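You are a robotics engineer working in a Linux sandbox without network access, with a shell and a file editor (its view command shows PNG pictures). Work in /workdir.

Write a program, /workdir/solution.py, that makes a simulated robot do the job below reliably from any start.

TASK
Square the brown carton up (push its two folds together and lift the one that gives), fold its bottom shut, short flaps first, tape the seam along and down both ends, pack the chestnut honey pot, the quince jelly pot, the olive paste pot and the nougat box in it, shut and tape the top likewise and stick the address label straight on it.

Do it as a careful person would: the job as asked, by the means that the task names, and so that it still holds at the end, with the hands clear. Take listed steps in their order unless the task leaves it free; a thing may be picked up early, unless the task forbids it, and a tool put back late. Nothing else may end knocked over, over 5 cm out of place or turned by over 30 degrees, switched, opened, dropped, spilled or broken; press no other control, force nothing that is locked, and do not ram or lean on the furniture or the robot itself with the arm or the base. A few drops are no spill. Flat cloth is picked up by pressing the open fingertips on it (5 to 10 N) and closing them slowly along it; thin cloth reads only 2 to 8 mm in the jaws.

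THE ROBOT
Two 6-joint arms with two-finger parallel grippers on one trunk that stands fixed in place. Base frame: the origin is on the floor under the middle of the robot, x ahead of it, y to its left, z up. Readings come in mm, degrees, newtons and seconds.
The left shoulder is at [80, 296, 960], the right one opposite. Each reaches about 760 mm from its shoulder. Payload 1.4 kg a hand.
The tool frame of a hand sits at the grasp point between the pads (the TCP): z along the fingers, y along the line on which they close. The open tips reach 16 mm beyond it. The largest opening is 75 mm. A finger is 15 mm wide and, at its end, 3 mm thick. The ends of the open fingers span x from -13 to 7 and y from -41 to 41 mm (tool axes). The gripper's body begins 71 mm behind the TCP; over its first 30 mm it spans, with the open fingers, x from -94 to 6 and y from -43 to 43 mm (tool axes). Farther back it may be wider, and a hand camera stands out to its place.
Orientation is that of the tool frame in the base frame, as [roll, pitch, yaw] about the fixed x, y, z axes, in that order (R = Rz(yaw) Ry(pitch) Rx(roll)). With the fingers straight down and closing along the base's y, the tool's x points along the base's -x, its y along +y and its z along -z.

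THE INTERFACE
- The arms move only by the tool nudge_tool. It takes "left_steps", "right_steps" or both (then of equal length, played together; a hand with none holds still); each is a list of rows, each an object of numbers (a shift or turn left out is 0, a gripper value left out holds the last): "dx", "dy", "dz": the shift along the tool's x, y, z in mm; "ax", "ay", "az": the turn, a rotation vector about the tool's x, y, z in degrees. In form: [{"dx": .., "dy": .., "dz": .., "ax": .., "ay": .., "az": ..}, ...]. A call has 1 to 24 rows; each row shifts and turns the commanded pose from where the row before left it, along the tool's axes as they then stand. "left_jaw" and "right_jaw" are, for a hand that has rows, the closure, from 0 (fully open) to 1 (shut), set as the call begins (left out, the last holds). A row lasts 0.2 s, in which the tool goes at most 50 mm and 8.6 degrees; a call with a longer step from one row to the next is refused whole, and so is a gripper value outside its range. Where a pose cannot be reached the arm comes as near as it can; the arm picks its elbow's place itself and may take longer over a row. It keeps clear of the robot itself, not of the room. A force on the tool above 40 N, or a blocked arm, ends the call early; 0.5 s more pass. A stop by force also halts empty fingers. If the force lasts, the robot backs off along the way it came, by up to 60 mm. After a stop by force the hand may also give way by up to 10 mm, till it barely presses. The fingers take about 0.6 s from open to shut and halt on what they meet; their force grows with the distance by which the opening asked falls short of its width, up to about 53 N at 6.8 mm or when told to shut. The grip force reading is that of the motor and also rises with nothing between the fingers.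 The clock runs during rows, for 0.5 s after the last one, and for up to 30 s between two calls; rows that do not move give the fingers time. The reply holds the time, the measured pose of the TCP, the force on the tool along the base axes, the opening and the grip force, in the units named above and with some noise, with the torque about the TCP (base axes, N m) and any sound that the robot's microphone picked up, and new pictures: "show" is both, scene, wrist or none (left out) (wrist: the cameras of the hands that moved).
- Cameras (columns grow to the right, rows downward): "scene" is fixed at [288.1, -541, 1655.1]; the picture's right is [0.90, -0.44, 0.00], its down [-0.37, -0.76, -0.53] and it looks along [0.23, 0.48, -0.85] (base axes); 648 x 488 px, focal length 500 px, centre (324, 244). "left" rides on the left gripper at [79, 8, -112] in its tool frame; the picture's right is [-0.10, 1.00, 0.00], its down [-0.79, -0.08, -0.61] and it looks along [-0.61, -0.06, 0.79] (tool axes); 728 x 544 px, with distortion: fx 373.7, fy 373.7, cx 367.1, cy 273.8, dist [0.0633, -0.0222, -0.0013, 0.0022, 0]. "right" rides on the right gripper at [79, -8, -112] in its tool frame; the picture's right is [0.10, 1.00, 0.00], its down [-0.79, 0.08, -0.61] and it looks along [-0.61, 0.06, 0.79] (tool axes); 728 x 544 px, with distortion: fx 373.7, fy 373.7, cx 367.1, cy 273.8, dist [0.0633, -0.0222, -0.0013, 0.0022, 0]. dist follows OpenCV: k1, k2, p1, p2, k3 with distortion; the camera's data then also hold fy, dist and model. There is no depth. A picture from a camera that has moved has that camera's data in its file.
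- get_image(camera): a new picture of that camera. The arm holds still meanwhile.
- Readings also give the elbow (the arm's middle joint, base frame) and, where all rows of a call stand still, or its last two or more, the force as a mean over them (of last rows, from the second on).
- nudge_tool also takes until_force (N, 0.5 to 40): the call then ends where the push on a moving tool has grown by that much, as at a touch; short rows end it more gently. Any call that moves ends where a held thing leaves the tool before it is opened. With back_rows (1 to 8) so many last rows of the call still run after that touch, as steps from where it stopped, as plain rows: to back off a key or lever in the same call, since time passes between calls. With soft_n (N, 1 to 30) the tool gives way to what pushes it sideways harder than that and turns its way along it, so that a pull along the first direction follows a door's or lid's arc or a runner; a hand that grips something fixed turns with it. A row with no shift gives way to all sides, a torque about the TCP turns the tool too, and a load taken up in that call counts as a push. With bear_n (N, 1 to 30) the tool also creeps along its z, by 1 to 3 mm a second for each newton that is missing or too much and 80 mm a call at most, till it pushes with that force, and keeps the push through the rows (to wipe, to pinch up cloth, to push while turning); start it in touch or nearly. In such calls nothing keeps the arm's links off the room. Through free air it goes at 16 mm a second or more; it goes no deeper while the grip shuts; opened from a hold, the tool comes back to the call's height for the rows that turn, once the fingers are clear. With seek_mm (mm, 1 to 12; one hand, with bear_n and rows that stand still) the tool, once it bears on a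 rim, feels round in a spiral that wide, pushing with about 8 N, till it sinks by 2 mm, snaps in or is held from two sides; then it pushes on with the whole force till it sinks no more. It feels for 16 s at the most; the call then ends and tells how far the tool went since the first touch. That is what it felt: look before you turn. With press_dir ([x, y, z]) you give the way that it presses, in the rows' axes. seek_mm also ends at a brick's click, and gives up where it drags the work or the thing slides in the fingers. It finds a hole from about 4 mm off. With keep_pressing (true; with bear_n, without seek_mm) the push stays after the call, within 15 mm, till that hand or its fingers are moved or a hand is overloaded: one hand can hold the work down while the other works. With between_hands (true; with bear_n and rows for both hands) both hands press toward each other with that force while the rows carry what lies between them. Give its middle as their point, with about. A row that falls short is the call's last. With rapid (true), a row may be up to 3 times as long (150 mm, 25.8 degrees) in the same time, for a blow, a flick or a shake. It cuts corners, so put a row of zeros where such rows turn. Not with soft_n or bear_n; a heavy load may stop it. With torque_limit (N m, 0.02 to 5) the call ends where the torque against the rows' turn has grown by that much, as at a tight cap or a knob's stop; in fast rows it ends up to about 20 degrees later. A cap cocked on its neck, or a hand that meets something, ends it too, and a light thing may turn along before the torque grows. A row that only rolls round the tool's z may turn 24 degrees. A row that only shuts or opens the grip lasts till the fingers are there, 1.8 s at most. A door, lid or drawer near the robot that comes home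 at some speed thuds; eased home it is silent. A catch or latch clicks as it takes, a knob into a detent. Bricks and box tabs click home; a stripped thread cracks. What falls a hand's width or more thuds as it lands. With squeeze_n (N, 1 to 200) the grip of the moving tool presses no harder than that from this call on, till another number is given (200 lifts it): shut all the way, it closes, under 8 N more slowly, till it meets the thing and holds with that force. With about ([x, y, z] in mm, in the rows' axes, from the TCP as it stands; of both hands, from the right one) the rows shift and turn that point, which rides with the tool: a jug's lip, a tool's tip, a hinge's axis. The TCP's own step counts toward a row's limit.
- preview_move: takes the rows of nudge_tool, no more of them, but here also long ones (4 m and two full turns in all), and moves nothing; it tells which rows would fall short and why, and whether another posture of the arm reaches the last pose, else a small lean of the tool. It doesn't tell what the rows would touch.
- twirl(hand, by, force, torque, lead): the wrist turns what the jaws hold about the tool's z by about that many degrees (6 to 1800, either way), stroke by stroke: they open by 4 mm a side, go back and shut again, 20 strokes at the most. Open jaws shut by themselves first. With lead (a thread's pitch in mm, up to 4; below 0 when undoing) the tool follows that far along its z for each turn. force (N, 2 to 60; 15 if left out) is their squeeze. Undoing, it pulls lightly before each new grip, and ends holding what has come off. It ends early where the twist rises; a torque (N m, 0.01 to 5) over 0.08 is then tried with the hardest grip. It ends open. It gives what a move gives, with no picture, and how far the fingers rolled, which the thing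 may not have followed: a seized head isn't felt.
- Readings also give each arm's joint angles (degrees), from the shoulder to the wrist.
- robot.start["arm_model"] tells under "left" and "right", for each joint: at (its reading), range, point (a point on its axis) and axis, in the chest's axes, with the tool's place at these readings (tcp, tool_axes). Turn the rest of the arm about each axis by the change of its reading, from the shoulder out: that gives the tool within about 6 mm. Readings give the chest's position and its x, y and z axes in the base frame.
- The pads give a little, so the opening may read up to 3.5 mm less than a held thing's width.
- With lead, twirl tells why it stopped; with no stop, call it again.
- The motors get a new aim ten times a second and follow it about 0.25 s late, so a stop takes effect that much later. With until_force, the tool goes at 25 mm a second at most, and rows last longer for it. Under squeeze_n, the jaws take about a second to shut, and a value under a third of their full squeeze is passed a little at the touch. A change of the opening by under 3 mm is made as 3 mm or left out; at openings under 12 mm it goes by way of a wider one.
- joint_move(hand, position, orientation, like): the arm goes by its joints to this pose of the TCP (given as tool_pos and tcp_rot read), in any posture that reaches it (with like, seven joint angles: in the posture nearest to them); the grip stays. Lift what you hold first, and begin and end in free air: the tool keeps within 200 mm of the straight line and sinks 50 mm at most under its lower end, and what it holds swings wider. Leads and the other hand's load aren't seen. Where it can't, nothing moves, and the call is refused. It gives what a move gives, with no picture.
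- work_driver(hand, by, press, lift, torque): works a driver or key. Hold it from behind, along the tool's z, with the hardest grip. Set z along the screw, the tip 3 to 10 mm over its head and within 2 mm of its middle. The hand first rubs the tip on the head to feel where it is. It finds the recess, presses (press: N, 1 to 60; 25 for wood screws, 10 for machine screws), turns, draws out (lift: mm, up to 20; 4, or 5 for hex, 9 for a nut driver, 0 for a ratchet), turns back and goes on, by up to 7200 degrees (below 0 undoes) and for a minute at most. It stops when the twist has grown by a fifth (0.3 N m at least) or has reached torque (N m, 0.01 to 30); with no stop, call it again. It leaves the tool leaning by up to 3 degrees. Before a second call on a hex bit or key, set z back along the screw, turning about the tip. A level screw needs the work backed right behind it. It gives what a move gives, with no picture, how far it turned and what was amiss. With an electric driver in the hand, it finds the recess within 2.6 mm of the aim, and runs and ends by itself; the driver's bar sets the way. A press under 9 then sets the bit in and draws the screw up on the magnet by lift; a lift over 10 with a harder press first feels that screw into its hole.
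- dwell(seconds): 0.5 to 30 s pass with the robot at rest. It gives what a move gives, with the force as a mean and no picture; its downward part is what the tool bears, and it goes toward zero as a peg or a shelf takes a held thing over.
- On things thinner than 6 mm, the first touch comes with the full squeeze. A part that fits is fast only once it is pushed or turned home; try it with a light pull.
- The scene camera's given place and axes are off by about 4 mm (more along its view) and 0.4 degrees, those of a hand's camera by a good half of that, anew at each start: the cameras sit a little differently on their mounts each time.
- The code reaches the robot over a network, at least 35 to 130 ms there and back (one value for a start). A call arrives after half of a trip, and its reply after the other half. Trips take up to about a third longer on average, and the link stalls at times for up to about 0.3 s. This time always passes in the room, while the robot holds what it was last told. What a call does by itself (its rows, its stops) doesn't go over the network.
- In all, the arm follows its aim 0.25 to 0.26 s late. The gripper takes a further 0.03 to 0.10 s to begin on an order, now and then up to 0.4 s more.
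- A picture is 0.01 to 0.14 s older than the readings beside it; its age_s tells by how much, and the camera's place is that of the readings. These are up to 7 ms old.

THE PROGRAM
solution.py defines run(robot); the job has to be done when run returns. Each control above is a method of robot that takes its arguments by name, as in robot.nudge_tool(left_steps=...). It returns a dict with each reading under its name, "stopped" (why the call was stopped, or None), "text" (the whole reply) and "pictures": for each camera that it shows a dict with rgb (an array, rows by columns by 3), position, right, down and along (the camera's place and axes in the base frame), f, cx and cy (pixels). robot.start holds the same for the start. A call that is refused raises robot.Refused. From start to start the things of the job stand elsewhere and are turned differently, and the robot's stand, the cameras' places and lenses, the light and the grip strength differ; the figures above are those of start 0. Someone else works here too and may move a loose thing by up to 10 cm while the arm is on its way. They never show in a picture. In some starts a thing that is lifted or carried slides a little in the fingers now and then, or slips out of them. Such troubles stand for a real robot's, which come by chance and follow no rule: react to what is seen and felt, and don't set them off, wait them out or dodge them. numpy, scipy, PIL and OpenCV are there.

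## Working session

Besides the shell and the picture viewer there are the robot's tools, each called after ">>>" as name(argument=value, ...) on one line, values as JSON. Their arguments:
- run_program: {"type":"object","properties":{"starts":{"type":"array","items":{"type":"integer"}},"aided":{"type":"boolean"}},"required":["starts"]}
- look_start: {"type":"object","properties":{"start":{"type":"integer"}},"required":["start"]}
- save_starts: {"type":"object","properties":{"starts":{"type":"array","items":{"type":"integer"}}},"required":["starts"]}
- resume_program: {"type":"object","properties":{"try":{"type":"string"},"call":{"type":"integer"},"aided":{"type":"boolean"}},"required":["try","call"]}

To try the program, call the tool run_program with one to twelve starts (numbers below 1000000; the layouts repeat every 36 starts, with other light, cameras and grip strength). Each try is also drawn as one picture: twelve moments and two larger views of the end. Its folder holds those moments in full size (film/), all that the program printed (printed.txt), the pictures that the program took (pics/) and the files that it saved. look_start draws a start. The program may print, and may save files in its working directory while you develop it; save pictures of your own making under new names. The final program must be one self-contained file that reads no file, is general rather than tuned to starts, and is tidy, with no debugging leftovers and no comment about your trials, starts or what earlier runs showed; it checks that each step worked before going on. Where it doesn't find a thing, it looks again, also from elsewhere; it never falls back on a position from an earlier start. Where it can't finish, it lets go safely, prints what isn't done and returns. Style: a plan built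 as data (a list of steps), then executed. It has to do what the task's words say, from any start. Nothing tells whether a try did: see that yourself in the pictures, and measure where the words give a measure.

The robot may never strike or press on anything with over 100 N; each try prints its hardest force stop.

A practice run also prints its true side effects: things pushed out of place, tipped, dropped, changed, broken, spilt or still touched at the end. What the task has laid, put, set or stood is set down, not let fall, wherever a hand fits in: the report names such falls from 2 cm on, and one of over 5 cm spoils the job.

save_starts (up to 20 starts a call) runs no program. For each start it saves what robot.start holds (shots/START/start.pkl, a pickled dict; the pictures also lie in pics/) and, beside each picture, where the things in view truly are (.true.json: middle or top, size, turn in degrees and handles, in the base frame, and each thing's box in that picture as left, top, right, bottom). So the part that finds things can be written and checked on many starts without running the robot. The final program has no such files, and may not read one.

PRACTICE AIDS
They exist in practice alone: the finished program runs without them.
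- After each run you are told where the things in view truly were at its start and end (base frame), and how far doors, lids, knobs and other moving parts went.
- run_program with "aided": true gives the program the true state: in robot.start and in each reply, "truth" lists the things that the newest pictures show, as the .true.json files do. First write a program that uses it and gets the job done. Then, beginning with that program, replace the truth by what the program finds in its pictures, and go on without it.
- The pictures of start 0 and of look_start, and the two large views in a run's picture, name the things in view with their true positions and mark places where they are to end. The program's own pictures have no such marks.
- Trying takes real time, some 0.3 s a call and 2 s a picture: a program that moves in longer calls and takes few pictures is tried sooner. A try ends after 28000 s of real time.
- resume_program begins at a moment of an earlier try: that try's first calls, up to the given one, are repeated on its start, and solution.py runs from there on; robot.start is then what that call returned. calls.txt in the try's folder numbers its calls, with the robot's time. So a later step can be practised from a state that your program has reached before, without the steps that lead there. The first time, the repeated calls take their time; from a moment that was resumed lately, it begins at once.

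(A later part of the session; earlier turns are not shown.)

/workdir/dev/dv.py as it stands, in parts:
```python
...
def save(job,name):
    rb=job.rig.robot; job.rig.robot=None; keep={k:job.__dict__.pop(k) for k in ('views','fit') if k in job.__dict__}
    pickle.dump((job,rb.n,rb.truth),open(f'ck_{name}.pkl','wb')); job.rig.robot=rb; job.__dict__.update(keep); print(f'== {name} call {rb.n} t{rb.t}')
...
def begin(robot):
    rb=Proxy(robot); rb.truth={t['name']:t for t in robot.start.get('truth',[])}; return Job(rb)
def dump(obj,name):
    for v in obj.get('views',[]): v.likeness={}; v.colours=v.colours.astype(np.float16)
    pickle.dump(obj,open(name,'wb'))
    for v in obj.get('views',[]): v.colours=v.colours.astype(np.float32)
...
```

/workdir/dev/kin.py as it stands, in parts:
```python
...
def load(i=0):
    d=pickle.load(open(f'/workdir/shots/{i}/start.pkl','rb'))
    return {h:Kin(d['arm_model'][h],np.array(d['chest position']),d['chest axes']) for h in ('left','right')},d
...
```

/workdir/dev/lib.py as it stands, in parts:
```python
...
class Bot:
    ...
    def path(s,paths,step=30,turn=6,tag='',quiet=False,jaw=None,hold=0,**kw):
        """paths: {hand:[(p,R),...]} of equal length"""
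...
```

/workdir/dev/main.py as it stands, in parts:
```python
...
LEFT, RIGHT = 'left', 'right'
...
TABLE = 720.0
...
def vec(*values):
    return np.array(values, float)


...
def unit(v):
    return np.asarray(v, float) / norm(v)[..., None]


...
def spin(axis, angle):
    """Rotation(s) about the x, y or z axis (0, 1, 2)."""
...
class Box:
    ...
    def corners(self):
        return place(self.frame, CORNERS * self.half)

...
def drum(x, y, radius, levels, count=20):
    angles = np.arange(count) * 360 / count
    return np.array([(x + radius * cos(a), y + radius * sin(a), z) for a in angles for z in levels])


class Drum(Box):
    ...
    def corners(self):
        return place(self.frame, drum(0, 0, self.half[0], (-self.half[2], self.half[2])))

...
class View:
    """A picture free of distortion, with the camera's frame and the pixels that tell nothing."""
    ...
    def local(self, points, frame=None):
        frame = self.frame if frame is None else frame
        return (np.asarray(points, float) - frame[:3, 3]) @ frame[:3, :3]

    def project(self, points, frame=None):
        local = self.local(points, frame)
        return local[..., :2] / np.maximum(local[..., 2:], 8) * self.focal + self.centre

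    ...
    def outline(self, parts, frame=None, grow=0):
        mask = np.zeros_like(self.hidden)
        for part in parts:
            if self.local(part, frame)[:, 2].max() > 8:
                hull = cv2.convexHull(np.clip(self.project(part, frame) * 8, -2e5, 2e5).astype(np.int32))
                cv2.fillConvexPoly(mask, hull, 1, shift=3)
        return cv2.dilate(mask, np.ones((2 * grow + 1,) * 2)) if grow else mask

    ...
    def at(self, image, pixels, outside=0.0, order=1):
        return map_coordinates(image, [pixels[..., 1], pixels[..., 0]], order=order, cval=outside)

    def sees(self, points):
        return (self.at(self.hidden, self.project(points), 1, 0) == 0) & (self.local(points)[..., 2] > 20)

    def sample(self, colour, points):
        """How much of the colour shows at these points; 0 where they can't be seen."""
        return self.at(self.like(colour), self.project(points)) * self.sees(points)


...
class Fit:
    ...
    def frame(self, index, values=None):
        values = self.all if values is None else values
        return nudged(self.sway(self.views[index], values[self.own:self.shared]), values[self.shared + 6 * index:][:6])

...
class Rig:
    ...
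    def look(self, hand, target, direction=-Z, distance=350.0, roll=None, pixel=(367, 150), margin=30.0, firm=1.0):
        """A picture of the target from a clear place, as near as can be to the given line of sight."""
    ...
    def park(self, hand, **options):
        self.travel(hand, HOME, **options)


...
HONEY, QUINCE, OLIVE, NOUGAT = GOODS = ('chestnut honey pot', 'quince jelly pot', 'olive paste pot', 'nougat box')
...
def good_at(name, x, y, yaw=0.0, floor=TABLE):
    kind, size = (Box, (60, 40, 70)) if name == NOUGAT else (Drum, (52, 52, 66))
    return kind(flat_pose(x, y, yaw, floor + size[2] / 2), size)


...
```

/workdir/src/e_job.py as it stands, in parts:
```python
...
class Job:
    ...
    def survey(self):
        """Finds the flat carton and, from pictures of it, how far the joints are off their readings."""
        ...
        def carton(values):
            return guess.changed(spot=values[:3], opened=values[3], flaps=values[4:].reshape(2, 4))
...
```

View /workdir/v/b.png

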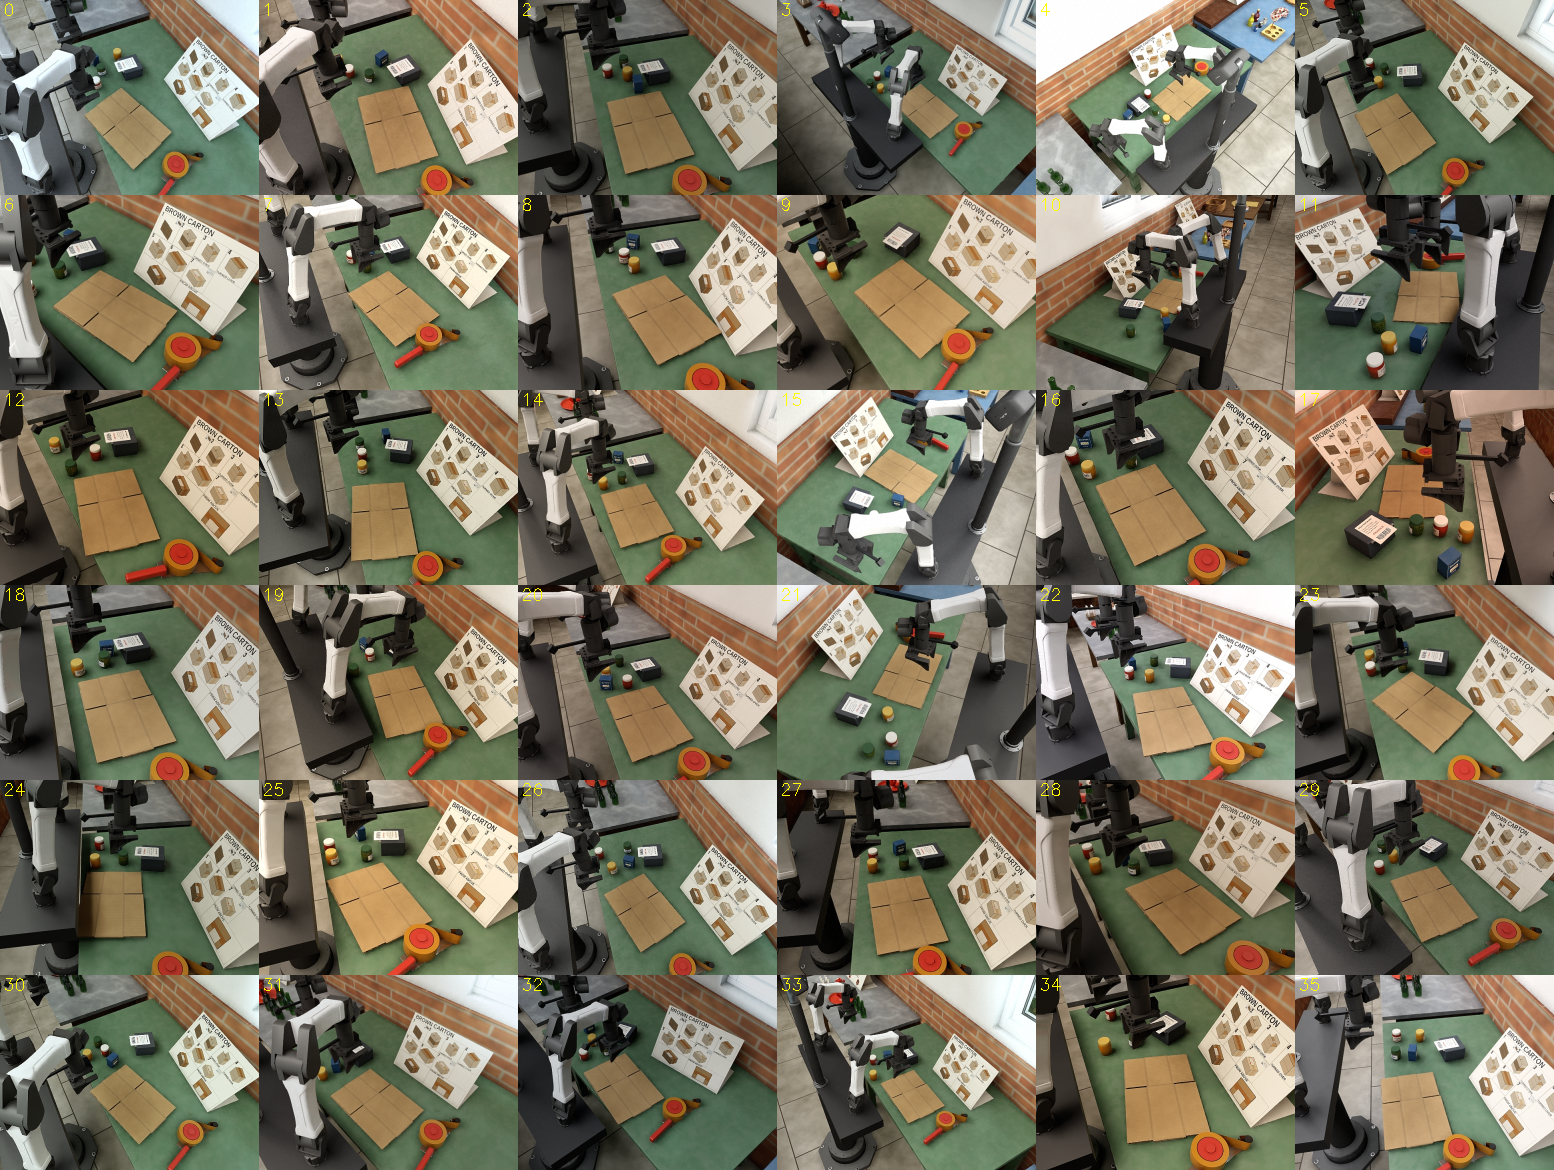

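View /workdir/v/a.png

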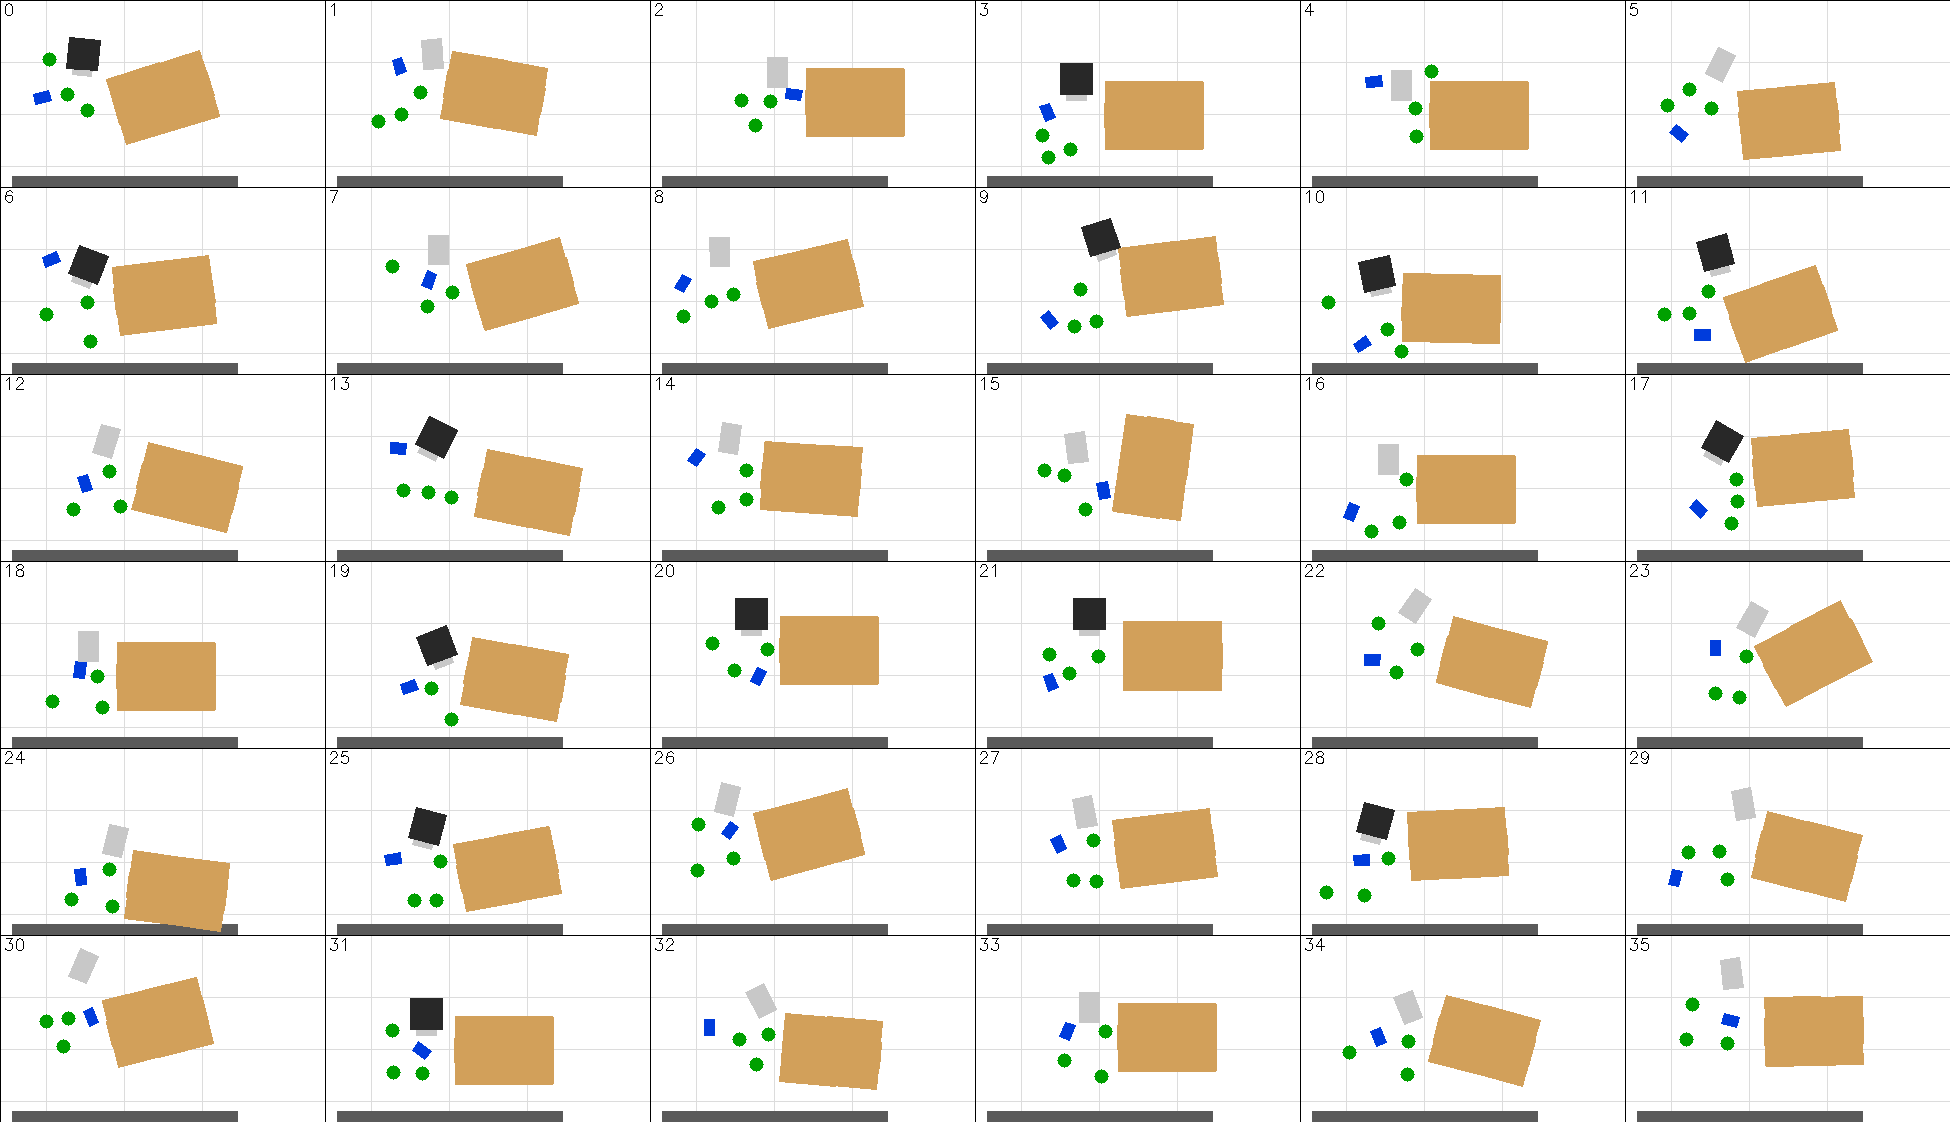

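```bash
cd /workdir; cat >> dev/dv.py <<'E'
def pack_views(job,views,name,**more):
    out=[dict(camera=v.camera,frame=v.frame,focal=v.focal,centre=v.centre,q=v.q,read=v.read,cast=job.rig.casts[v.camera],rgb=cv2.imencode('.jpg',v.rgb[:,:,::-1],[cv2.IMWRITE_JPEG_QUALITY,97,cv2.IMWRITE_JPEG_SAMPLING_FACTOR,cv2.IMWRITE_JPEG_SAMPLING_FACTOR_444])[1],hidden=cv2.imencode('.png',v.hidden)[1]) for v in views if v is not None]
    pickle.dump(dict(views=out,truth=job.rig.robot.truth,**more),open(name,'wb'))
def load_views(name):
    o=pickle.load(open(name,'rb')); vs=[]
    for d in o['views']:
        F=d['frame']; v=View(d['camera'],dict(rgb=cv2.imdecode(d['rgb'],1)[:,:,::-1],f=d['focal'][0],fy=d['focal'][1],cx=d['centre'][0],cy=d['centre'][1],position=F[:3,3],right=F[:3,0],down=F[:3,1],along=F[:3,2]),d['cast'])
        v.hidden=cv2.imdecode(d['hidden'],0); v.q=d['q']; v.read=d['read']; vs.append(v)
    o['views']=vs; return o
E
cat > solution.py <<'E'
import sys; sys.path.insert(0,'/workdir/dev')
from dv import *
def run(robot):
    t0=time.time(); job=begin(robot); rig=job.rig; job.survey(); views=job.views[2:]
    for h,t,d in ((LEFT,(380,200,750),(0,0,-1)),(LEFT,(450,100,750),(1,-.3,-1)),(LEFT,(480,200,750),(.6,-.6,-1)),(RIGHT,(430,100,750),(.4,1,-1)),(RIGHT,(700,-230,800),(1,0,-.6)),(RIGHT,(470,-520,750),(.3,0,-1))):
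        views.append(rig.look(h,vec(*t),vec(*d),380))
        if d==(.6,-.6,-1): rig.park(LEFT)
    rig.park(RIGHT); pack_views(job,views,'views.pkl',spot=job.carton.spot); print(job.carton.spot,len(views),round(time.time()-t0),round(time.process_time())); save(job,'survey')
E
```

```text
(no output)
```

>>> run_program(starts=[4,9,15,17,24,30], aided=true)

```text
start 4: the program ran to its end; ended at 101 s after 57 calls; force stops 0; side effects: none; picture: runs/073_start4/film.png
truly, at the start (base frame, mm): brown carton middle [395.0, -130.0, 722.0], turned -90.0 degrees; chestnut honey pot middle [315.0, 32.0, 753.0], turned -118.0 degrees; brown carton inside top [350.0, -130.0, 803.0], turned -90.0 degrees; quince jelly pot middle [565.0, -26.0, 753.0], turned 92.0 degrees; olive paste pot middle [422.0, 35.0, 753.0], turned -28.0 degrees; nougat box middle [525.0, 195.0, 755.0], turned 96.0 degrees; address label middle [510.0, 90.0, 795.0], turned -90.0 degrees; brown carton front bottom flap middle [304.0, -130.0, 722.0], turned to 0.0 degrees (shut 90.0, open 0.0); brown carton left wall middle [395.0, -100.0, 728.0], turned to 2.0 degrees (shut 90.0, open 0.0); brown carton left bottom flap middle [308.0, -100.0, 728.0], turned to 0.0 degrees (shut 90.0, open 0.0); brown carton back wall middle [395.0, -290.0, 731.0], turned to 178.0 degrees (shut 90.0, open 0.0); brown carton back bottom flap middle [304.0, -290.0, 731.0], turned to 0.0 degrees (shut 90.0, open 0.0); brown carton front top flap middle [486.0, -130.0, 722.0], turned to 0.0 degrees (shut 90.0, open 0.0); brown carton left top flap middle [482.0, -100.0, 728.0], turned to 0.0 degrees (shut 90.0, open 0.0); brown carton back top flap middle [486.0, -290.0, 731.0], turned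 to 0.0 degrees (shut 90.0, open 0.0); small sauce bottle middle [390.0, 779.0, 800.0], turned -90.0 degrees
truly, at the end (base frame, mm): brown carton middle [395.0, -130.0, 722.0], turned -90.0 degrees; chestnut honey pot middle [315.0, 32.0, 753.0], turned -118.0 degrees; brown carton inside top [350.0, -130.0, 803.0], turned -90.0 degrees; quince jelly pot middle [565.0, -26.0, 753.0], turned 92.0 degrees; olive paste pot middle [422.0, 35.0, 753.0], turned -28.0 degrees; nougat box middle [525.0, 195.0, 755.0], turned 96.0 degrees; address label middle [510.0, 90.0, 795.0], turned -90.0 degrees; brown carton back bottom flap middle [304.0, -290.0, 731.0], turned to 0.0 degrees (shut 90.0, open 0.0); brown carton back wall middle [395.0, -290.0, 731.0], turned to 178.0 degrees (shut 90.0, open 0.0); red tape gun middle [419.0, -516.0, 749.0], turned 10.0 degrees; brown carton back top flap middle [486.0, -290.0, 731.0], turned to 0.0 degrees (shut 90.0, open 0.0); brown carton front bottom flap middle [304.0, -130.0, 722.0], turned to 0.0 degrees (shut 90.0, open 0.0); brown carton left bottom flap middle [308.0, -100.0, 728.0], turned to 0.0 degrees (shut 90.0, open 0.0); brown carton left wall middle [395.0, -100.0, 728.0], turned to 2.0 degrees (shut 90.0, open 0.0)
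truly, parts that move: brown carton front bottom flap turns from 90 (shut) to 0 (open) degrees: 0 at the start, 0 to 0 on the way, 0 at the end; brown carton left wall turns from 90 (shut) to 0 (open) degrees: 2 at the start, 2 to 2 on the way, 2 at the end; brown carton left bottom flap turns from 90 (shut) to 0 (open) degrees: 0 at the start, 0 to 0 on the way, 0 at the end; brown carton back wall turns from 90 (shut) to 0 (open) degrees: 178 at the start, 178 to 178 on the way, 178 at the end; brown carton back bottom flap turns from 90 (shut) to 0 (open) degrees: 0 at the start, 0 to 0 on the way, 0 at the end; brown carton front top flap turns from 90 (shut) to 0 (open) degrees: 0 at the start, 0 to 0 on the way, 0 at the end; brown carton left top flap turns from 90 (shut) to 0 (open) degrees: 0 at the start, 0 to 0 on the way, 0 at the end; brown carton back top flap turns from 90 (shut) to 0 (open) degrees: 0 at the start, 0 to 0 on the way, 0 at the end
[ 394.9 -133.8   -0.3] 23 84 6
== survey call 57 t101.2

start 9: the program ran to its end; ended at 100 s after 55 calls; force stops 0; side effects: none; picture: runs/073_start9/film.png
truly, at the start (base frame, mm): brown carton middle [485.0, -195.0, 722.0], turned -83.0 degrees; chestnut honey pot middle [324.0, 11.0, 753.0], turned 106.0 degrees; brown carton inside top [441.0, -201.0, 803.0], turned -83.0 degrees; quince jelly pot middle [305.0, 96.0, 753.0], turned 115.0 degrees; olive paste pot middle [445.0, 73.0, 753.0], turned 173.0 degrees; nougat box middle [329.0, 194.0, 755.0], turned 40.0 degrees; address label middle [621.0, -12.0, 795.0], turned -72.0 degrees; brown carton left bottom flap middle [395.0, -177.0, 728.0], turned to 0.0 degrees (shut 90.0, open 0.0); brown carton front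 bottom flap middle [395.0, -207.0, 722.0], turned to 0.0 degrees (shut 90.0, open 0.0); brown carton left wall middle [481.0, -166.0, 728.0], turned to 2.0 degrees (shut 90.0, open 0.0); brown carton back bottom flap middle [416.0, -366.0, 731.0], turned to 0.0 degrees (shut 90.0, open 0.0); brown carton left top flap middle [568.0, -154.0, 728.0], turned to 0.0 degrees (shut 90.0, open 0.0); brown carton right bottom flap middle [423.0, -395.0, 725.0], turned to -0.0 degrees (shut 90.0, open 0.0); brown carton back wall middle [506.0, -354.0, 731.0], turned to 178.0 degrees (shut 90.0, open 0.0); label feeder middle [646.0, -4.0, 757.0], turned -72.0 degrees; brown carton front top flap middle [576.0, -184.0, 722.0], turned to 0.0 degrees (shut 90.0, open 0.0)
truly, at the end (base frame, mm): brown carton middle [485.0, -195.0, 722.0], turned -83.0 degrees; chestnut honey pot middle [324.0, 11.0, 753.0], turned 106.0 degrees; brown carton inside top [441.0, -201.0, 803.0], turned -83.0 degrees; quince jelly pot middle [305.0, 96.0, 753.0], turned 115.0 degrees; olive paste pot middle [445.0, 73.0, 753.0], turned 173.0 degrees; nougat box middle [329.0, 194.0, 755.0], turned 40.0 degrees; address label middle [621.0, -12.0, 795.0], turned -72.0 degrees; brown carton back bottom flap middle [416.0, -366.0, 731.0], turned to 0.0 degrees (shut 90.0, open 0.0); brown carton right bottom flap middle [423.0, -395.0, 725.0], turned to -0.0 degrees (shut 90.0, open 0.0); brown carton front bottom flap middle [395.0, -207.0, 722.0], turned to 0.0 degrees (shut 90.0, open 0.0); brown carton back wall middle [506.0, -354.0, 731.0], turned to 178.0 degrees (shut 90.0, open 0.0); brown carton left bottom flap middle [395.0, -177.0, 728.0], turned to 0.0 degrees (shut 90.0, open 0.0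); red tape gun middle [483.0, -541.0, 749.0], turned 17.0 degrees; brown carton left wall middle [481.0, -166.0, 728.0], turned to 2.0 degrees (shut 90.0, open 0.0); brown carton back top flap middle [597.0, -342.0, 731.0], turned to 0.0 degrees (shut 90.0, open 0.0)
truly, parts that move: brown carton left bottom flap turns from 90 (shut) to 0 (open) degrees: 0 at the start, 0 to 0 on the way, 0 at the end; brown carton front bottom flap turns from 90 (shut) to 0 (open) degrees: 0 at the start, 0 to 0 on the way, 0 at the end; brown carton left wall turns from 90 (shut) to 0 (open) degrees: 2 at the start, 2 to 2 on the way, 2 at the end; brown carton back bottom flap turns from 90 (shut) to 0 (open) degrees: 0 at the start, 0 to 0 on the way, 0 at the end; brown carton left top flap turns from 90 (shut) to 0 (open) degrees: 0 at the start, 0 to 0 on the way, 0 at the end; brown carton right bottom flap turns from 90 (shut) to 0 (open) degrees: -0 at the start, -0 to -0 on the way, -0 at the end; brown carton back wall turns from 90 (shut) to 0 (open) degrees: 178 at the start, 178 to 178 on the way, 178 at the end; brown carton front top flap turns from 90 (shut) to 0 (open) degrees: 0 at the start, 0 to 0 on the way, 0 at the end
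[ 483.6 -197.7    7.1] 23 81 6
== survey call 55 t99.6

start 15: the program ran to its end; ended at 101 s after 57 calls; force stops 0; side effects: none; picture: runs/073_start15/film.png
truly, at the start (base frame, mm): brown carton middle [401.0, -194.0, 722.0], turned -8.0 degrees; chestnut honey pot middle [467.0, 214.0, 753.0], turned 167.0 degrees; brown carton inside top [395.0, -239.0, 803.0], turned -8.0 degrees; quince jelly pot middle [451.0, 136.0, 753.0], turned -82.0 degrees; olive paste pot middle [319.0, 56.0, 753.0], turned 89.0 degrees; nougat box middle [392.0, -14.0, 755.0], turned 11.0 degrees; address label middle [557.0, 90.0, 795.0], turned -83.0 degrees; brown carton left bottom flap middle [359.0, -277.0, 728.0], turned to 0.0 degrees (shut 90.0, open 0.0); brown carton front bottom flap middle [388.0, -285.0, 722.0], turned to 0.0 degrees (shut 90.0, open 0.0); brown carton left wall middle [371.0, -190.0, 728.0], turned to 2.0 degrees (shut 90.0, open 0.0); brown carton left top flap middle [384.0, -104.0, 728.0], turned to 0.0 degrees (shut 90.0, open 0.0); brown carton front top flap middle [414.0, -104.0, 722.0], turned to 0.0 degrees (shut 90.0, open 0.0); brown carton back bottom flap middle [547.0, -307.0, 731.0], turned to 0.0 degrees (shut 90.0, open 0.0); brown carton back wall middle [559.0, -217.0, 731.0], turned to 178.0 degrees (shut 90.0, open 0.0); brown carton back top flap middle [572.0, -126.0, 731.0], turned to 0.0 degrees (shut 90.0, open 0.0); brown carton right top flap middle [601.0, -134.0, 725.0], turned to -0.0 degrees (shut 90.0, open 0.0)
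truly, at the end (base frame, mm): chestnut honey pot middle [467.0, 214.0, 753.0], turned 167.0 degrees; brown carton inside top [395.0, -239.0, 803.0], turned -8.0 degrees; quince jelly pot middle [451.0, 136.0, 753.0], turned -82.0 degrees; olive paste pot middle [319.0, 56.0, 753.0], turned 89.0 degrees; nougat box middle [392.0, -14.0, 755.0], turned 11.0 degrees; address label middle [557.0, 90.0, 795.0], turned -83.0 degrees; brown carton left bottom flap middle [359.0, -277.0, 728.0], turned to 0.0 degrees (shut 90.0, open 0.0); brown carton front bottom flap middle [388.0, -285.0, 722.0], turned to 0.0 degrees (shut 90.0, open 0.0); brown carton left wall middle [371.0, -190.0, 728.0], turned to 2.0 degrees (shut 90.0, open 0.0); red tape gun middle [460.0, -540.0, 749.0], turned -11.0 degrees; brown carton back bottom flap middle [547.0, -307.0, 731.0], turned to 0.0 degrees (shut 90.0, open 0.0); brown carton left top flap middle [384.0, -104.0, 728.0], turned to 0.0 degrees (shut 90.0, open 0.0); brown carton front top flap middle [414.0, -104.0, 722.0], turned to 0.0 degrees (shut 90.0, open 0.0)
truly, parts that move: brown carton left bottom flap turns from 90 (shut) to 0 (open) degrees: 0 at the start, 0 to 0 on the way, 0 at the end; brown carton front bottom flap turns from 90 (shut) to 0 (open) degrees: 0 at the start, 0 to 0 on the way, 0 at the end; brown carton left wall turns from 90 (shut) to 0 (open) degrees: 2 at the start, 2 to 2 on the way, 2 at the end; brown carton left top flap turns from 90 (shut) to 0 (open) degrees: 0 at the start, 0 to 0 on the way, 0 at the end; brown carton front top flap turns from 90 (shut) to 0 (open) degrees: 0 at the start, 0 to 0 on the way, 0 at the end; brown carton back bottom flap turns from 90 (shut) to 0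 (open) degrees: 0 at the start, 0 to 0 on the way, 0 at the end; brown carton back wall turns from 90 (shut) to 0 (open) degrees: 178 at the start, 178 to 178 on the way, 178 at the end; brown carton back top flap turns from 90 (shut) to 0 (open) degrees: 0 at the start, 0 to 0 on the way, 0 at the end
[ 397.7 -190.8   82.3] 23 88 6
== survey call 57 t100.7

start 17: the program ran to its end; ended at 95 s after 56 calls; force stops 0; side effects: none; picture: runs/073_start17/film.png
truly, at the start (base frame, mm): brown carton middle [471.0, -125.0, 722.0], turned -85.0 degrees; chestnut honey pot middle [264.0, 69.0, 753.0], turned 90.0 degrees; brown carton inside top [427.0, -129.0, 803.0], turned -85.0 degrees; quince jelly pot middle [351.0, 48.0, 753.0], turned 109.0 degrees; olive paste pot middle [434.0, 50.0, 753.0], turned 91.0 degrees; nougat box middle [321.0, 197.0, 755.0], turned -134.0 degrees; address label middle [557.0, 117.0, 795.0], turned -120.0 degrees; brown carton left bottom flap middle [382.0, -103.0, 728.0], turned to 0.0 degrees (shut 90.0, open 0.0); brown carton front bottom flap middle [380.0, -134.0, 722.0], turned to 0.0 degrees (shut 90.0, open 0.0); brown carton left wall middle [469.0, -95.0, 728.0], turned to 2.0 degrees (shut 90.0, open 0.0); brown carton back bottom flap middle [395.0, -293.0, 731.0], turned to 0.0 degrees (shut 90.0, open 0.0); label feeder middle [579.0, 104.0, 757.0], turned -120.0 degrees; brown carton back wall middle [486.0, -284.0, 731.0], turned to 178.0 degrees (shut 90.0, open 0.0); brown carton left top flap middle [556.0, -87.0, 728.0], turned to 0.0 degrees (shut 90.0, open 0.0); brown carton front top flap middle [562.0, -117.0, 722.0], turned to 0.0 degrees (shut 90.0, open 0.0); brown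 carton back top flap middle [577.0, -276.0, 731.0], turned to 0.0 degrees (shut 90.0, open 0.0)
truly, at the end (base frame, mm): brown carton middle [471.0, -125.0, 722.0], turned -85.0 degrees; chestnut honey pot middle [264.0, 69.0, 753.0], turned 90.0 degrees; brown carton inside top [427.0, -129.0, 803.0], turned -85.0 degrees; quince jelly pot middle [351.0, 48.0, 753.0], turned 109.0 degrees; olive paste pot middle [434.0, 50.0, 753.0], turned 91.0 degrees; nougat box middle [321.0, 197.0, 755.0], turned -134.0 degrees; address label middle [557.0, 117.0, 795.0], turned -120.0 degrees; red tape gun middle [411.0, -490.0, 749.0], turned 24.0 degrees; brown carton back bottom flap middle [395.0, -293.0, 731.0], turned to 0.0 degrees (shut 90.0, open 0.0); brown carton right bottom flap middle [402.0, -322.0, 725.0], turned to -0.0 degrees (shut 90.0, open 0.0); brown carton back wall middle [486.0, -284.0, 731.0], turned to 178.0 degrees (shut 90.0, open 0.0); brown carton front bottom flap middle [380.0, -134.0, 722.0], turned to 0.0 degrees (shut 90.0, open 0.0); brown carton left bottom flap middle [382.0, -103.0, 728.0], turned to 0.0 degrees (shut 90.0, open 0.0); brown carton back top flap middle [577.0, -276.0, 731.0], turned to 0.0 degrees (shut 90.0, open 0.0)
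truly, parts that move: brown carton left bottom flap turns from 90 (shut) to 0 (open) degrees: 0 at the start, 0 to 0 on the way, 0 at the end; brown carton front bottom flap turns from 90 (shut) to 0 (open) degrees: 0 at the start, 0 to 0 on the way, 0 at the end; brown carton left wall turns from 90 (shut) to 0 (open) degrees: 2 at the start, 2 to 2 on the way, 2 at the end; brown carton back bottom flap turns from 90 (shut) to 0 (open) degrees: 0 at the start, 0 to 0 on the way, 0 at the end; brown carton back wall turns from 90 (shut) to 0 (open) degrees: 178 at the start, 178 to 178 on the way, 178 at the end; brown carton left top flap turns from 90 (shut) to 0 (open) degrees: 0 at the start, 0 to 0 on the way, 0 at the end; brown carton front top flap turns from 90 (shut) to 0 (open) degrees: 0 at the start, 0 to 0 on the way, 0 at the end; brown carton back top flap turns from 90 (shut) to 0 (open) degrees: 0 at the start, 0 to 0 on the way, 0 at the end
[ 464.6 -123.2    5.3] 23 79 6
== survey call 56 t95.1

start 24: the program ran to its end; ended at 102 s after 57 calls; force stops 0; side effects: none; picture: runs/073_start24/film.png
truly, at the start (base frame, mm): brown carton middle [301.0, -122.0, 722.0], turned -98.0 degrees; chestnut honey pot middle [230.0, 46.0, 753.0], turned -109.0 degrees; brown carton inside top [257.0, -116.0, 803.0], turned -98.0 degrees; quince jelly pot middle [258.0, 206.0, 753.0], turned 69.0 degrees; olive paste pot middle [371.0, 58.0, 753.0], turned 168.0 degrees; nougat box middle [344.0, 169.0, 755.0], turned -174.0 degrees; address label middle [483.0, 36.0, 795.0], turned -103.0 degrees; brown carton left wall middle [305.0, -92.0, 728.0], turned to 2.0 degrees (shut 90.0, open 0.0); brown carton left top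 flap middle [392.0, -105.0, 728.0], turned to 0.0 degrees (shut 90.0, open 0.0); brown carton left bottom flap middle [219.0, -80.0, 728.0], turned to 0.0 degrees (shut 90.0, open 0.0); brown carton front top flap middle [392.0, -135.0, 722.0], turned to 0.0 degrees (shut 90.0, open 0.0); brown carton front bottom flap middle [211.0, -110.0, 722.0], turned to 0.0 degrees (shut 90.0, open 0.0); brown carton back wall middle [279.0, -281.0, 731.0], turned to 178.0 degrees (shut 90.0, open 0.0); brown carton back top flap middle [369.0, -293.0, 731.0], turned to 0.0 degrees (shut 90.0, open 0.0); brown carton back bottom flap middle [189.0, -268.0, 731.0], turned to 0.0 degrees (shut 90.0, open 0.0); brown carton right wall middle [275.0, -311.0, 725.0], turned to 2.0 degrees (shut 90.0, open 0.0)
truly, at the end (base frame, mm): brown carton middle [301.0, -122.0, 722.0], turned -98.0 degrees; quince jelly pot middle [258.0, 206.0, 753.0], turned 69.0 degrees; olive paste pot middle [371.0, 58.0, 753.0], turned 168.0 degrees; nougat box middle [344.0, 169.0, 755.0], turned -174.0 degrees; address label middle [483.0, 36.0, 795.0], turned -103.0 degrees; brown carton right wall middle [275.0, -311.0, 725.0], turned to 2.0 degrees (shut 90.0, open 0.0); brown carton back wall middle [279.0, -281.0, 731.0], turned to 178.0 degrees (shut 90.0, open 0.0); brown carton right bottom flap middle [188.0, -298.0, 725.0], turned to -0.0 degrees (shut 90.0, open 0.0); brown carton right top flap middle [361.0, -323.0, 725.0], turned to -0.0 degrees (shut 90.0, open 0.0); brown carton back bottom flap middle [189.0, -268.0, 731.0], turned to 0.0 degrees (shut 90.0, open 0.0); brown carton back top flap middle [369.0, -293.0, 731.0], turned to 0.0 degrees (shut 90.0, open 0.0); red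 tape gun middle [408.0, -578.0, 749.0], turned 22.0 degrees; brown carton front bottom flap middle [211.0, -110.0, 722.0], turned to 0.0 degrees (shut 90.0, open 0.0); brown carton front top flap middle [392.0, -135.0, 722.0], turned to 0.0 degrees (shut 90.0, open 0.0); brown carton left wall middle [305.0, -92.0, 728.0], turned to 2.0 degrees (shut 90.0, open 0.0); small sauce bottle middle [340.0, 729.0, 800.0], turned -90.0 degrees
truly, parts that move: brown carton left wall turns from 90 (shut) to 0 (open) degrees: 2 at the start, 2 to 2 on the way, 2 at the end; brown carton left top flap turns from 90 (shut) to 0 (open) degrees: 0 at the start, 0 to 0 on the way, 0 at the end; brown carton left bottom flap turns from 90 (shut) to 0 (open) degrees: 0 at the start, 0 to 0 on the way, 0 at the end; brown carton front top flap turns from 90 (shut) to 0 (open) degrees: 0 at the start, 0 to 0 on the way, 0 at the end; brown carton front bottom flap turns from 90 (shut) to 0 (open) degrees: 0 at the start, 0 to 0 on the way, 0 at the end; brown carton back wall turns from 90 (shut) to 0 (open) degrees: 178 at the start, 178 to 178 on the way, 178 at the end; brown carton back top flap turns from 90 (shut) to 0 (open) degrees: 0 at the start, 0 to 0 on the way, 0 at the end; brown carton back bottom flap turns from 90 (shut) to 0 (open) degrees: 0 at the start, 0 to 0 on the way, 0 at the end
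[ 298.  -123.7   -7.7] 23 85 7
== survey call 57 t101.6

start 30: the program ran to its end; ended at 110 s after 58 calls; force stops 0; side effects: none; picture: runs/073_start30/film.png
truly, at the start (base frame, mm): brown carton middle [485.0, -49.0, 722.0], turned -76.0 degrees; chestnut honey pot middle [413.0, 235.0, 753.0], turned -85.0 degrees; brown carton inside top [442.0, -59.0, 803.0], turned -76.0 degrees; quince jelly pot middle [517.0, 216.0, 753.0], turned -144.0 degrees; olive paste pot middle [507.0, 300.0, 753.0], turned 178.0 degrees; nougat box middle [525.0, 130.0, 755.0], turned -158.0 degrees; address label middle [719.0, 159.0, 795.0], turned -113.0 degrees; brown carton left bottom flap middle [393.0, -40.0, 728.0], turned to 0.0 degrees (shut 90.0, open 0.0); brown carton front bottom flap middle [396.0, -71.0, 722.0], turned to 0.0 degrees (shut 90.0, open 0.0); brown carton left wall middle [478.0, -19.0, 728.0], turned to 2.0 degrees (shut 90.0, open 0.0); brown carton back bottom flap middle [434.0, -226.0, 731.0], turned to 0.0 degrees (shut 90.0, open 0.0); brown carton left top flap middle [563.0, 1.0, 728.0], turned to 0.0 degrees (shut 90.0, open 0.0); brown carton back wall middle [523.0, -204.0, 731.0], turned to 178.0 degrees (shut 90.0, open 0.0); brown carton front top flap middle [574.0, -27.0, 722.0], turned to 0.0 degrees (shut 90.0, open 0.0); brown carton back top flap middle [612.0, -182.0, 731.0], turned to 0.0 degrees (shut 90.0, open 0.0); small sauce bottle middle [540.0, 879.0, 800.0], turned -90.0 degrees
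truly, at the end (base frame, mm): brown carton middle [485.0, -49.0, 722.0], turned -76.0 degrees; chestnut honey pot middle [413.0, 235.0, 753.0], turned -85.0 degrees; brown carton inside top [442.0, -59.0, 803.0], turned -76.0 degrees; quince jelly pot middle [517.0, 216.0, 753.0], turned -144.0 degrees; olive paste pot middle [507.0, 300.0, 753.0], turned 178.0 degrees; nougat box middle [525.0, 130.0, 755.0], turned -158.0 degrees; address label middle [719.0, 159.0, 795.0], turned -113.0 degrees; brown carton right bottom flap middle [445.0, -254.0, 725.0], turned to -0.0 degrees (shut 90.0, open 0.0); brown carton back bottom flap middle [434.0, -226.0, 731.0], turned to 0.0 degrees (shut 90.0, open 0.0); brown carton back wall middle [523.0, -204.0, 731.0], turned to 178.0 degrees (shut 90.0, open 0.0)
truly, parts that move: brown carton left bottom flap turns from 90 (shut) to 0 (open) degrees: 0 at the start, 0 to 0 on the way, 0 at the end; brown carton front bottom flap turns from 90 (shut) to 0 (open) degrees: 0 at the start, 0 to 0 on the way, 0 at the end; brown carton left wall turns from 90 (shut) to 0 (open) degrees: 2 at the start, 2 to 2 on the way, 2 at the end; brown carton back bottom flap turns from 90 (shut) to 0 (open) degrees: 0 at the start, 0 to 0 on the way, 0 at the end; brown carton left top flap turns from 90 (shut) to 0 (open) degrees: 0 at the start, 0 to 0 on the way, 0 at the end; brown carton back wall turns from 90 (shut) to 0 (open) degrees: 178 at the start, 178 to 178 on the way, 178 at the end; brown carton front top flap turns from 90 (shut) to 0 (open) degrees: 0 at the start, 0 to 0 on the way, 0 at the end; brown carton back top flap turns from 90 (shut) to 0 (open) degrees: 0 at the start, 0 to 0 on the way, 0 at the end
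[486.9 -52.5  13.3] 23 89 7
== survey call 58 t109.8
```

```bash
cd /workdir/dev; cat > t21.py <<'E'
from dv import *
ims=[]
for s in (4,9,15,17,24,30):
    o=load_views(f'/workdir/runs/073_start{s}/views.pkl'); V=o['views']
    ys,xs=np.meshgrid(np.arange(800,-900,-3.5),np.arange(1000,50,-3.5)); G=np.stack([xs,ys,0*xs+TABLE],-1)
    A=[];W=[]
    for v in V:
        P=v.project(G).astype(np.float32); A.append(cv2.remap(v.rgb[:,:,::-1],P[...,0],P[...,1],cv2.INTER_LINEAR)); W.append(v.sees(G)*(0.01+v.sample('table',G)))
    A=np.array(A,float);W=np.array(W)[...,None]; im=((A*W).sum(0)/np.maximum(W.sum(0),1e-6)).astype(np.uint8)
    for x in (200,400,600,800): cv2.line(im,(0,int((1000-x)/3.5)),(12,int((1000-x)/3.5)),(0,255,255))
    for y in (600,300,0,-300,-600): cv2.line(im,(int((800-y)/3.5),260),(int((800-y)/3.5),272),(0,255,255))
    ims.append(im)
    if s==24: cv2.imwrite('/workdir/v/b.png',np.vstack([np.hstack([cv2.resize(v.rgb[:,:,::-1],(510,381),interpolation=cv2.INTER_AREA) for v in V[i:i+3]]) for i in (17,20)]))
cv2.imwrite('/workdir/v/a.png',np.vstack([np.hstack(ims[:3]),np.hstack(ims[3:])]))
E
python t21.py
```

```text
(no output)
```

View /workdir/v/a.png

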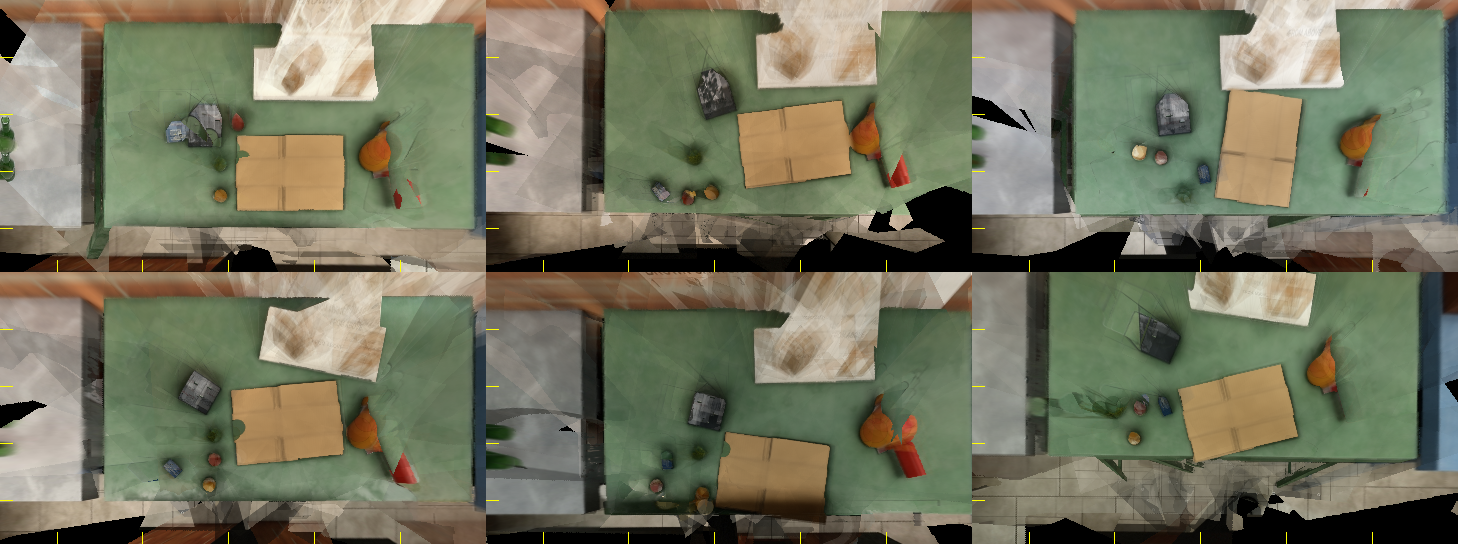

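View /workdir/v/b.png

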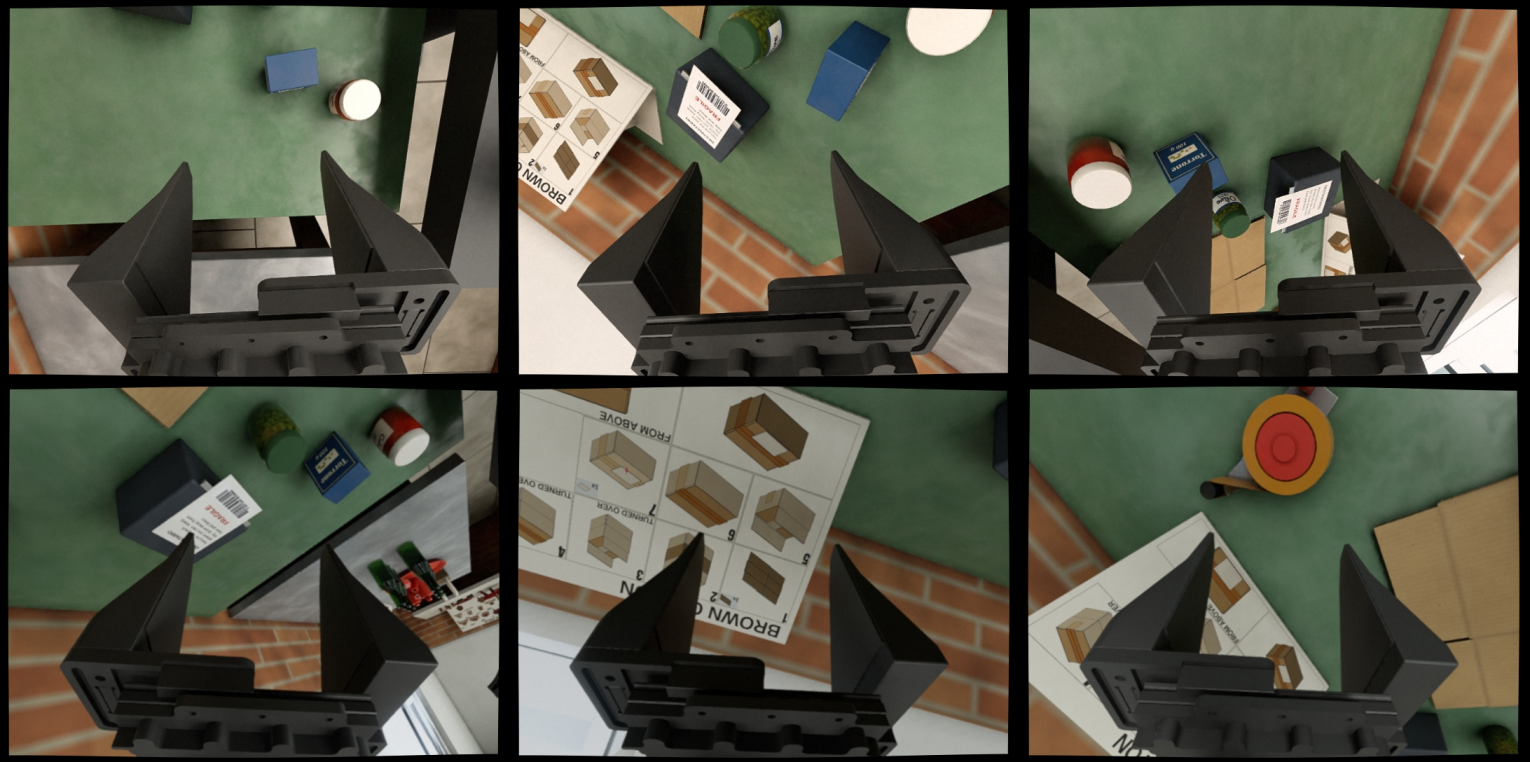

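```bash
cd /workdir/dev; cat > t22.py <<'E'
from dv import *
from collections import defaultdict
D=defaultdict(list); crops=[]
for s in (4,9,15,17,24,30):
    o=load_views(f'/workdir/runs/073_start{s}/views.pkl'); V=o['views']; T=o['truth']
    off=np.r_[o['spot'][:2]-T['brown carton']['centre'][:2],0]
    G={n:good_at(n,*(np.array(T[n]['centre'])+off)[:2],T[n]['yaw']) for n in GOODS}
    k=0
    for v in V:
        for n in GOODS:
            c=G[n].frame[:3,3]; m=v.outline([G[o_].corners() for o_ in GOODS if o_!=n]); to=unit((v.frame[:3,3]-c)*(1,1,0)); steep=unit(v.frame[:3,3]-c)[2]
            for part,P in (('lid',c+drum(0,0,12,[G[n].half[2]],8)),('body',c+np.array([spin(2,a)@to*24+Z*z for a in (-40.,0.,40.) for z in (-22,-8,8)])),('table',c+drum(0,0,75,[-33],8))):
                ok=v.sees(P)&(v.at(m,v.project(P),1,0)==0)
                if ok.all() and (part=='lid' or steep<.85):
                    D[(n[:5],part)]+=list(np.stack([v.at(v.colours[...,i],v.project(P)) for i in range(3)],1))
                    if n==OLIVE and part=='body' and k<2 and v.local(c)[2]<420:
                        k+=1; p=v.project(c); r=70*v.focal[0]/v.local(c)[2]; M=np.array([[60/r,0,60-p[0]*60/r],[0,60/r,60-p[1]*60/r]])
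                        C=v.colours; ch=np.clip(np.dstack([(C[...,1]+.25)*400+128,C[...,2]*0+128,(C[...,0]+.23)*400+128]),0,255).astype(np.uint8)
                        crops.append(np.vstack([cv2.warpAffine(i,M,(120,120)) for i in (v.rgb[:,:,::-1],ch)]))
for k,v in sorted(D.items()): print(k,len(v),(np.percentile(v,[10,30,50,70,90],axis=0).T*100).round().astype(int).tolist())
cv2.imwrite('/workdir/v/a.png',np.hstack(crops))
E
python t22.py
```

```text
('chest', 'body') 144 [[4, 32, 45, 51, 60], [-191, -158, -134, -78, -16], [-116, -84, -60, -40, -2]]
('chest', 'lid') 176 [[7, 10, 12, 14, 16], [-67, -62, -59, -54, -27], [22, 30, 37, 45, 54]]
('chest', 'table') 56 [[-26, -23, -19, 8, 22], [-53, -35, -27, -24, -14], [-24, -11, -1, 14, 26]]
('nouga', 'body') 207 [[-82, -68, -32, -16, -1], [-13, 7, 21, 39, 45], [-148, -115, -93, -63, -10]]
('nouga', 'lid') 272 [[-53, -49, -45, -40, -29], [25, 32, 34, 35, 38], [-51, -43, -36, -28, -12]]
('nouga', 'table') 16 [[-26, -23, -23, -14, -3], [-27, -26, -23, -6, 6], [-83, -28, -17, -10, 24]]
('olive', 'body') 216 [[-35, -27, -20, -11, 2], [-130, -107, -90, -74, -11], [-140, -110, -90, -72, -35]]
('olive', 'lid') 264 [[-42, -37, -34, -29, -21], [-39, -36, -32, -29, -23], [-46, -28, -21, -18, -9]]
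('olive', 'table') 32 [[-27, -25, -24, -22, -8], [-34, -28, -26, -24, -22], [-32, -8, -1, 4, 10]]
('quinc', 'body') 225 [[9, 57, 104, 119, 148], [-72, -63, -55, -41, -13], [-205, -172, -140, -112, -17]]
('quinc', 'lid') 224 [[-4, -2, 0, 0, 3], [-7, -3, -2, -1, 1], [43, 52, 60, 67, 79]]
('quinc', 'table') 40 [[-21, -18, -3, 5, 16], [-35, -32, -24, -12, 0], [-93, -27, -4, 8, 45]]
```

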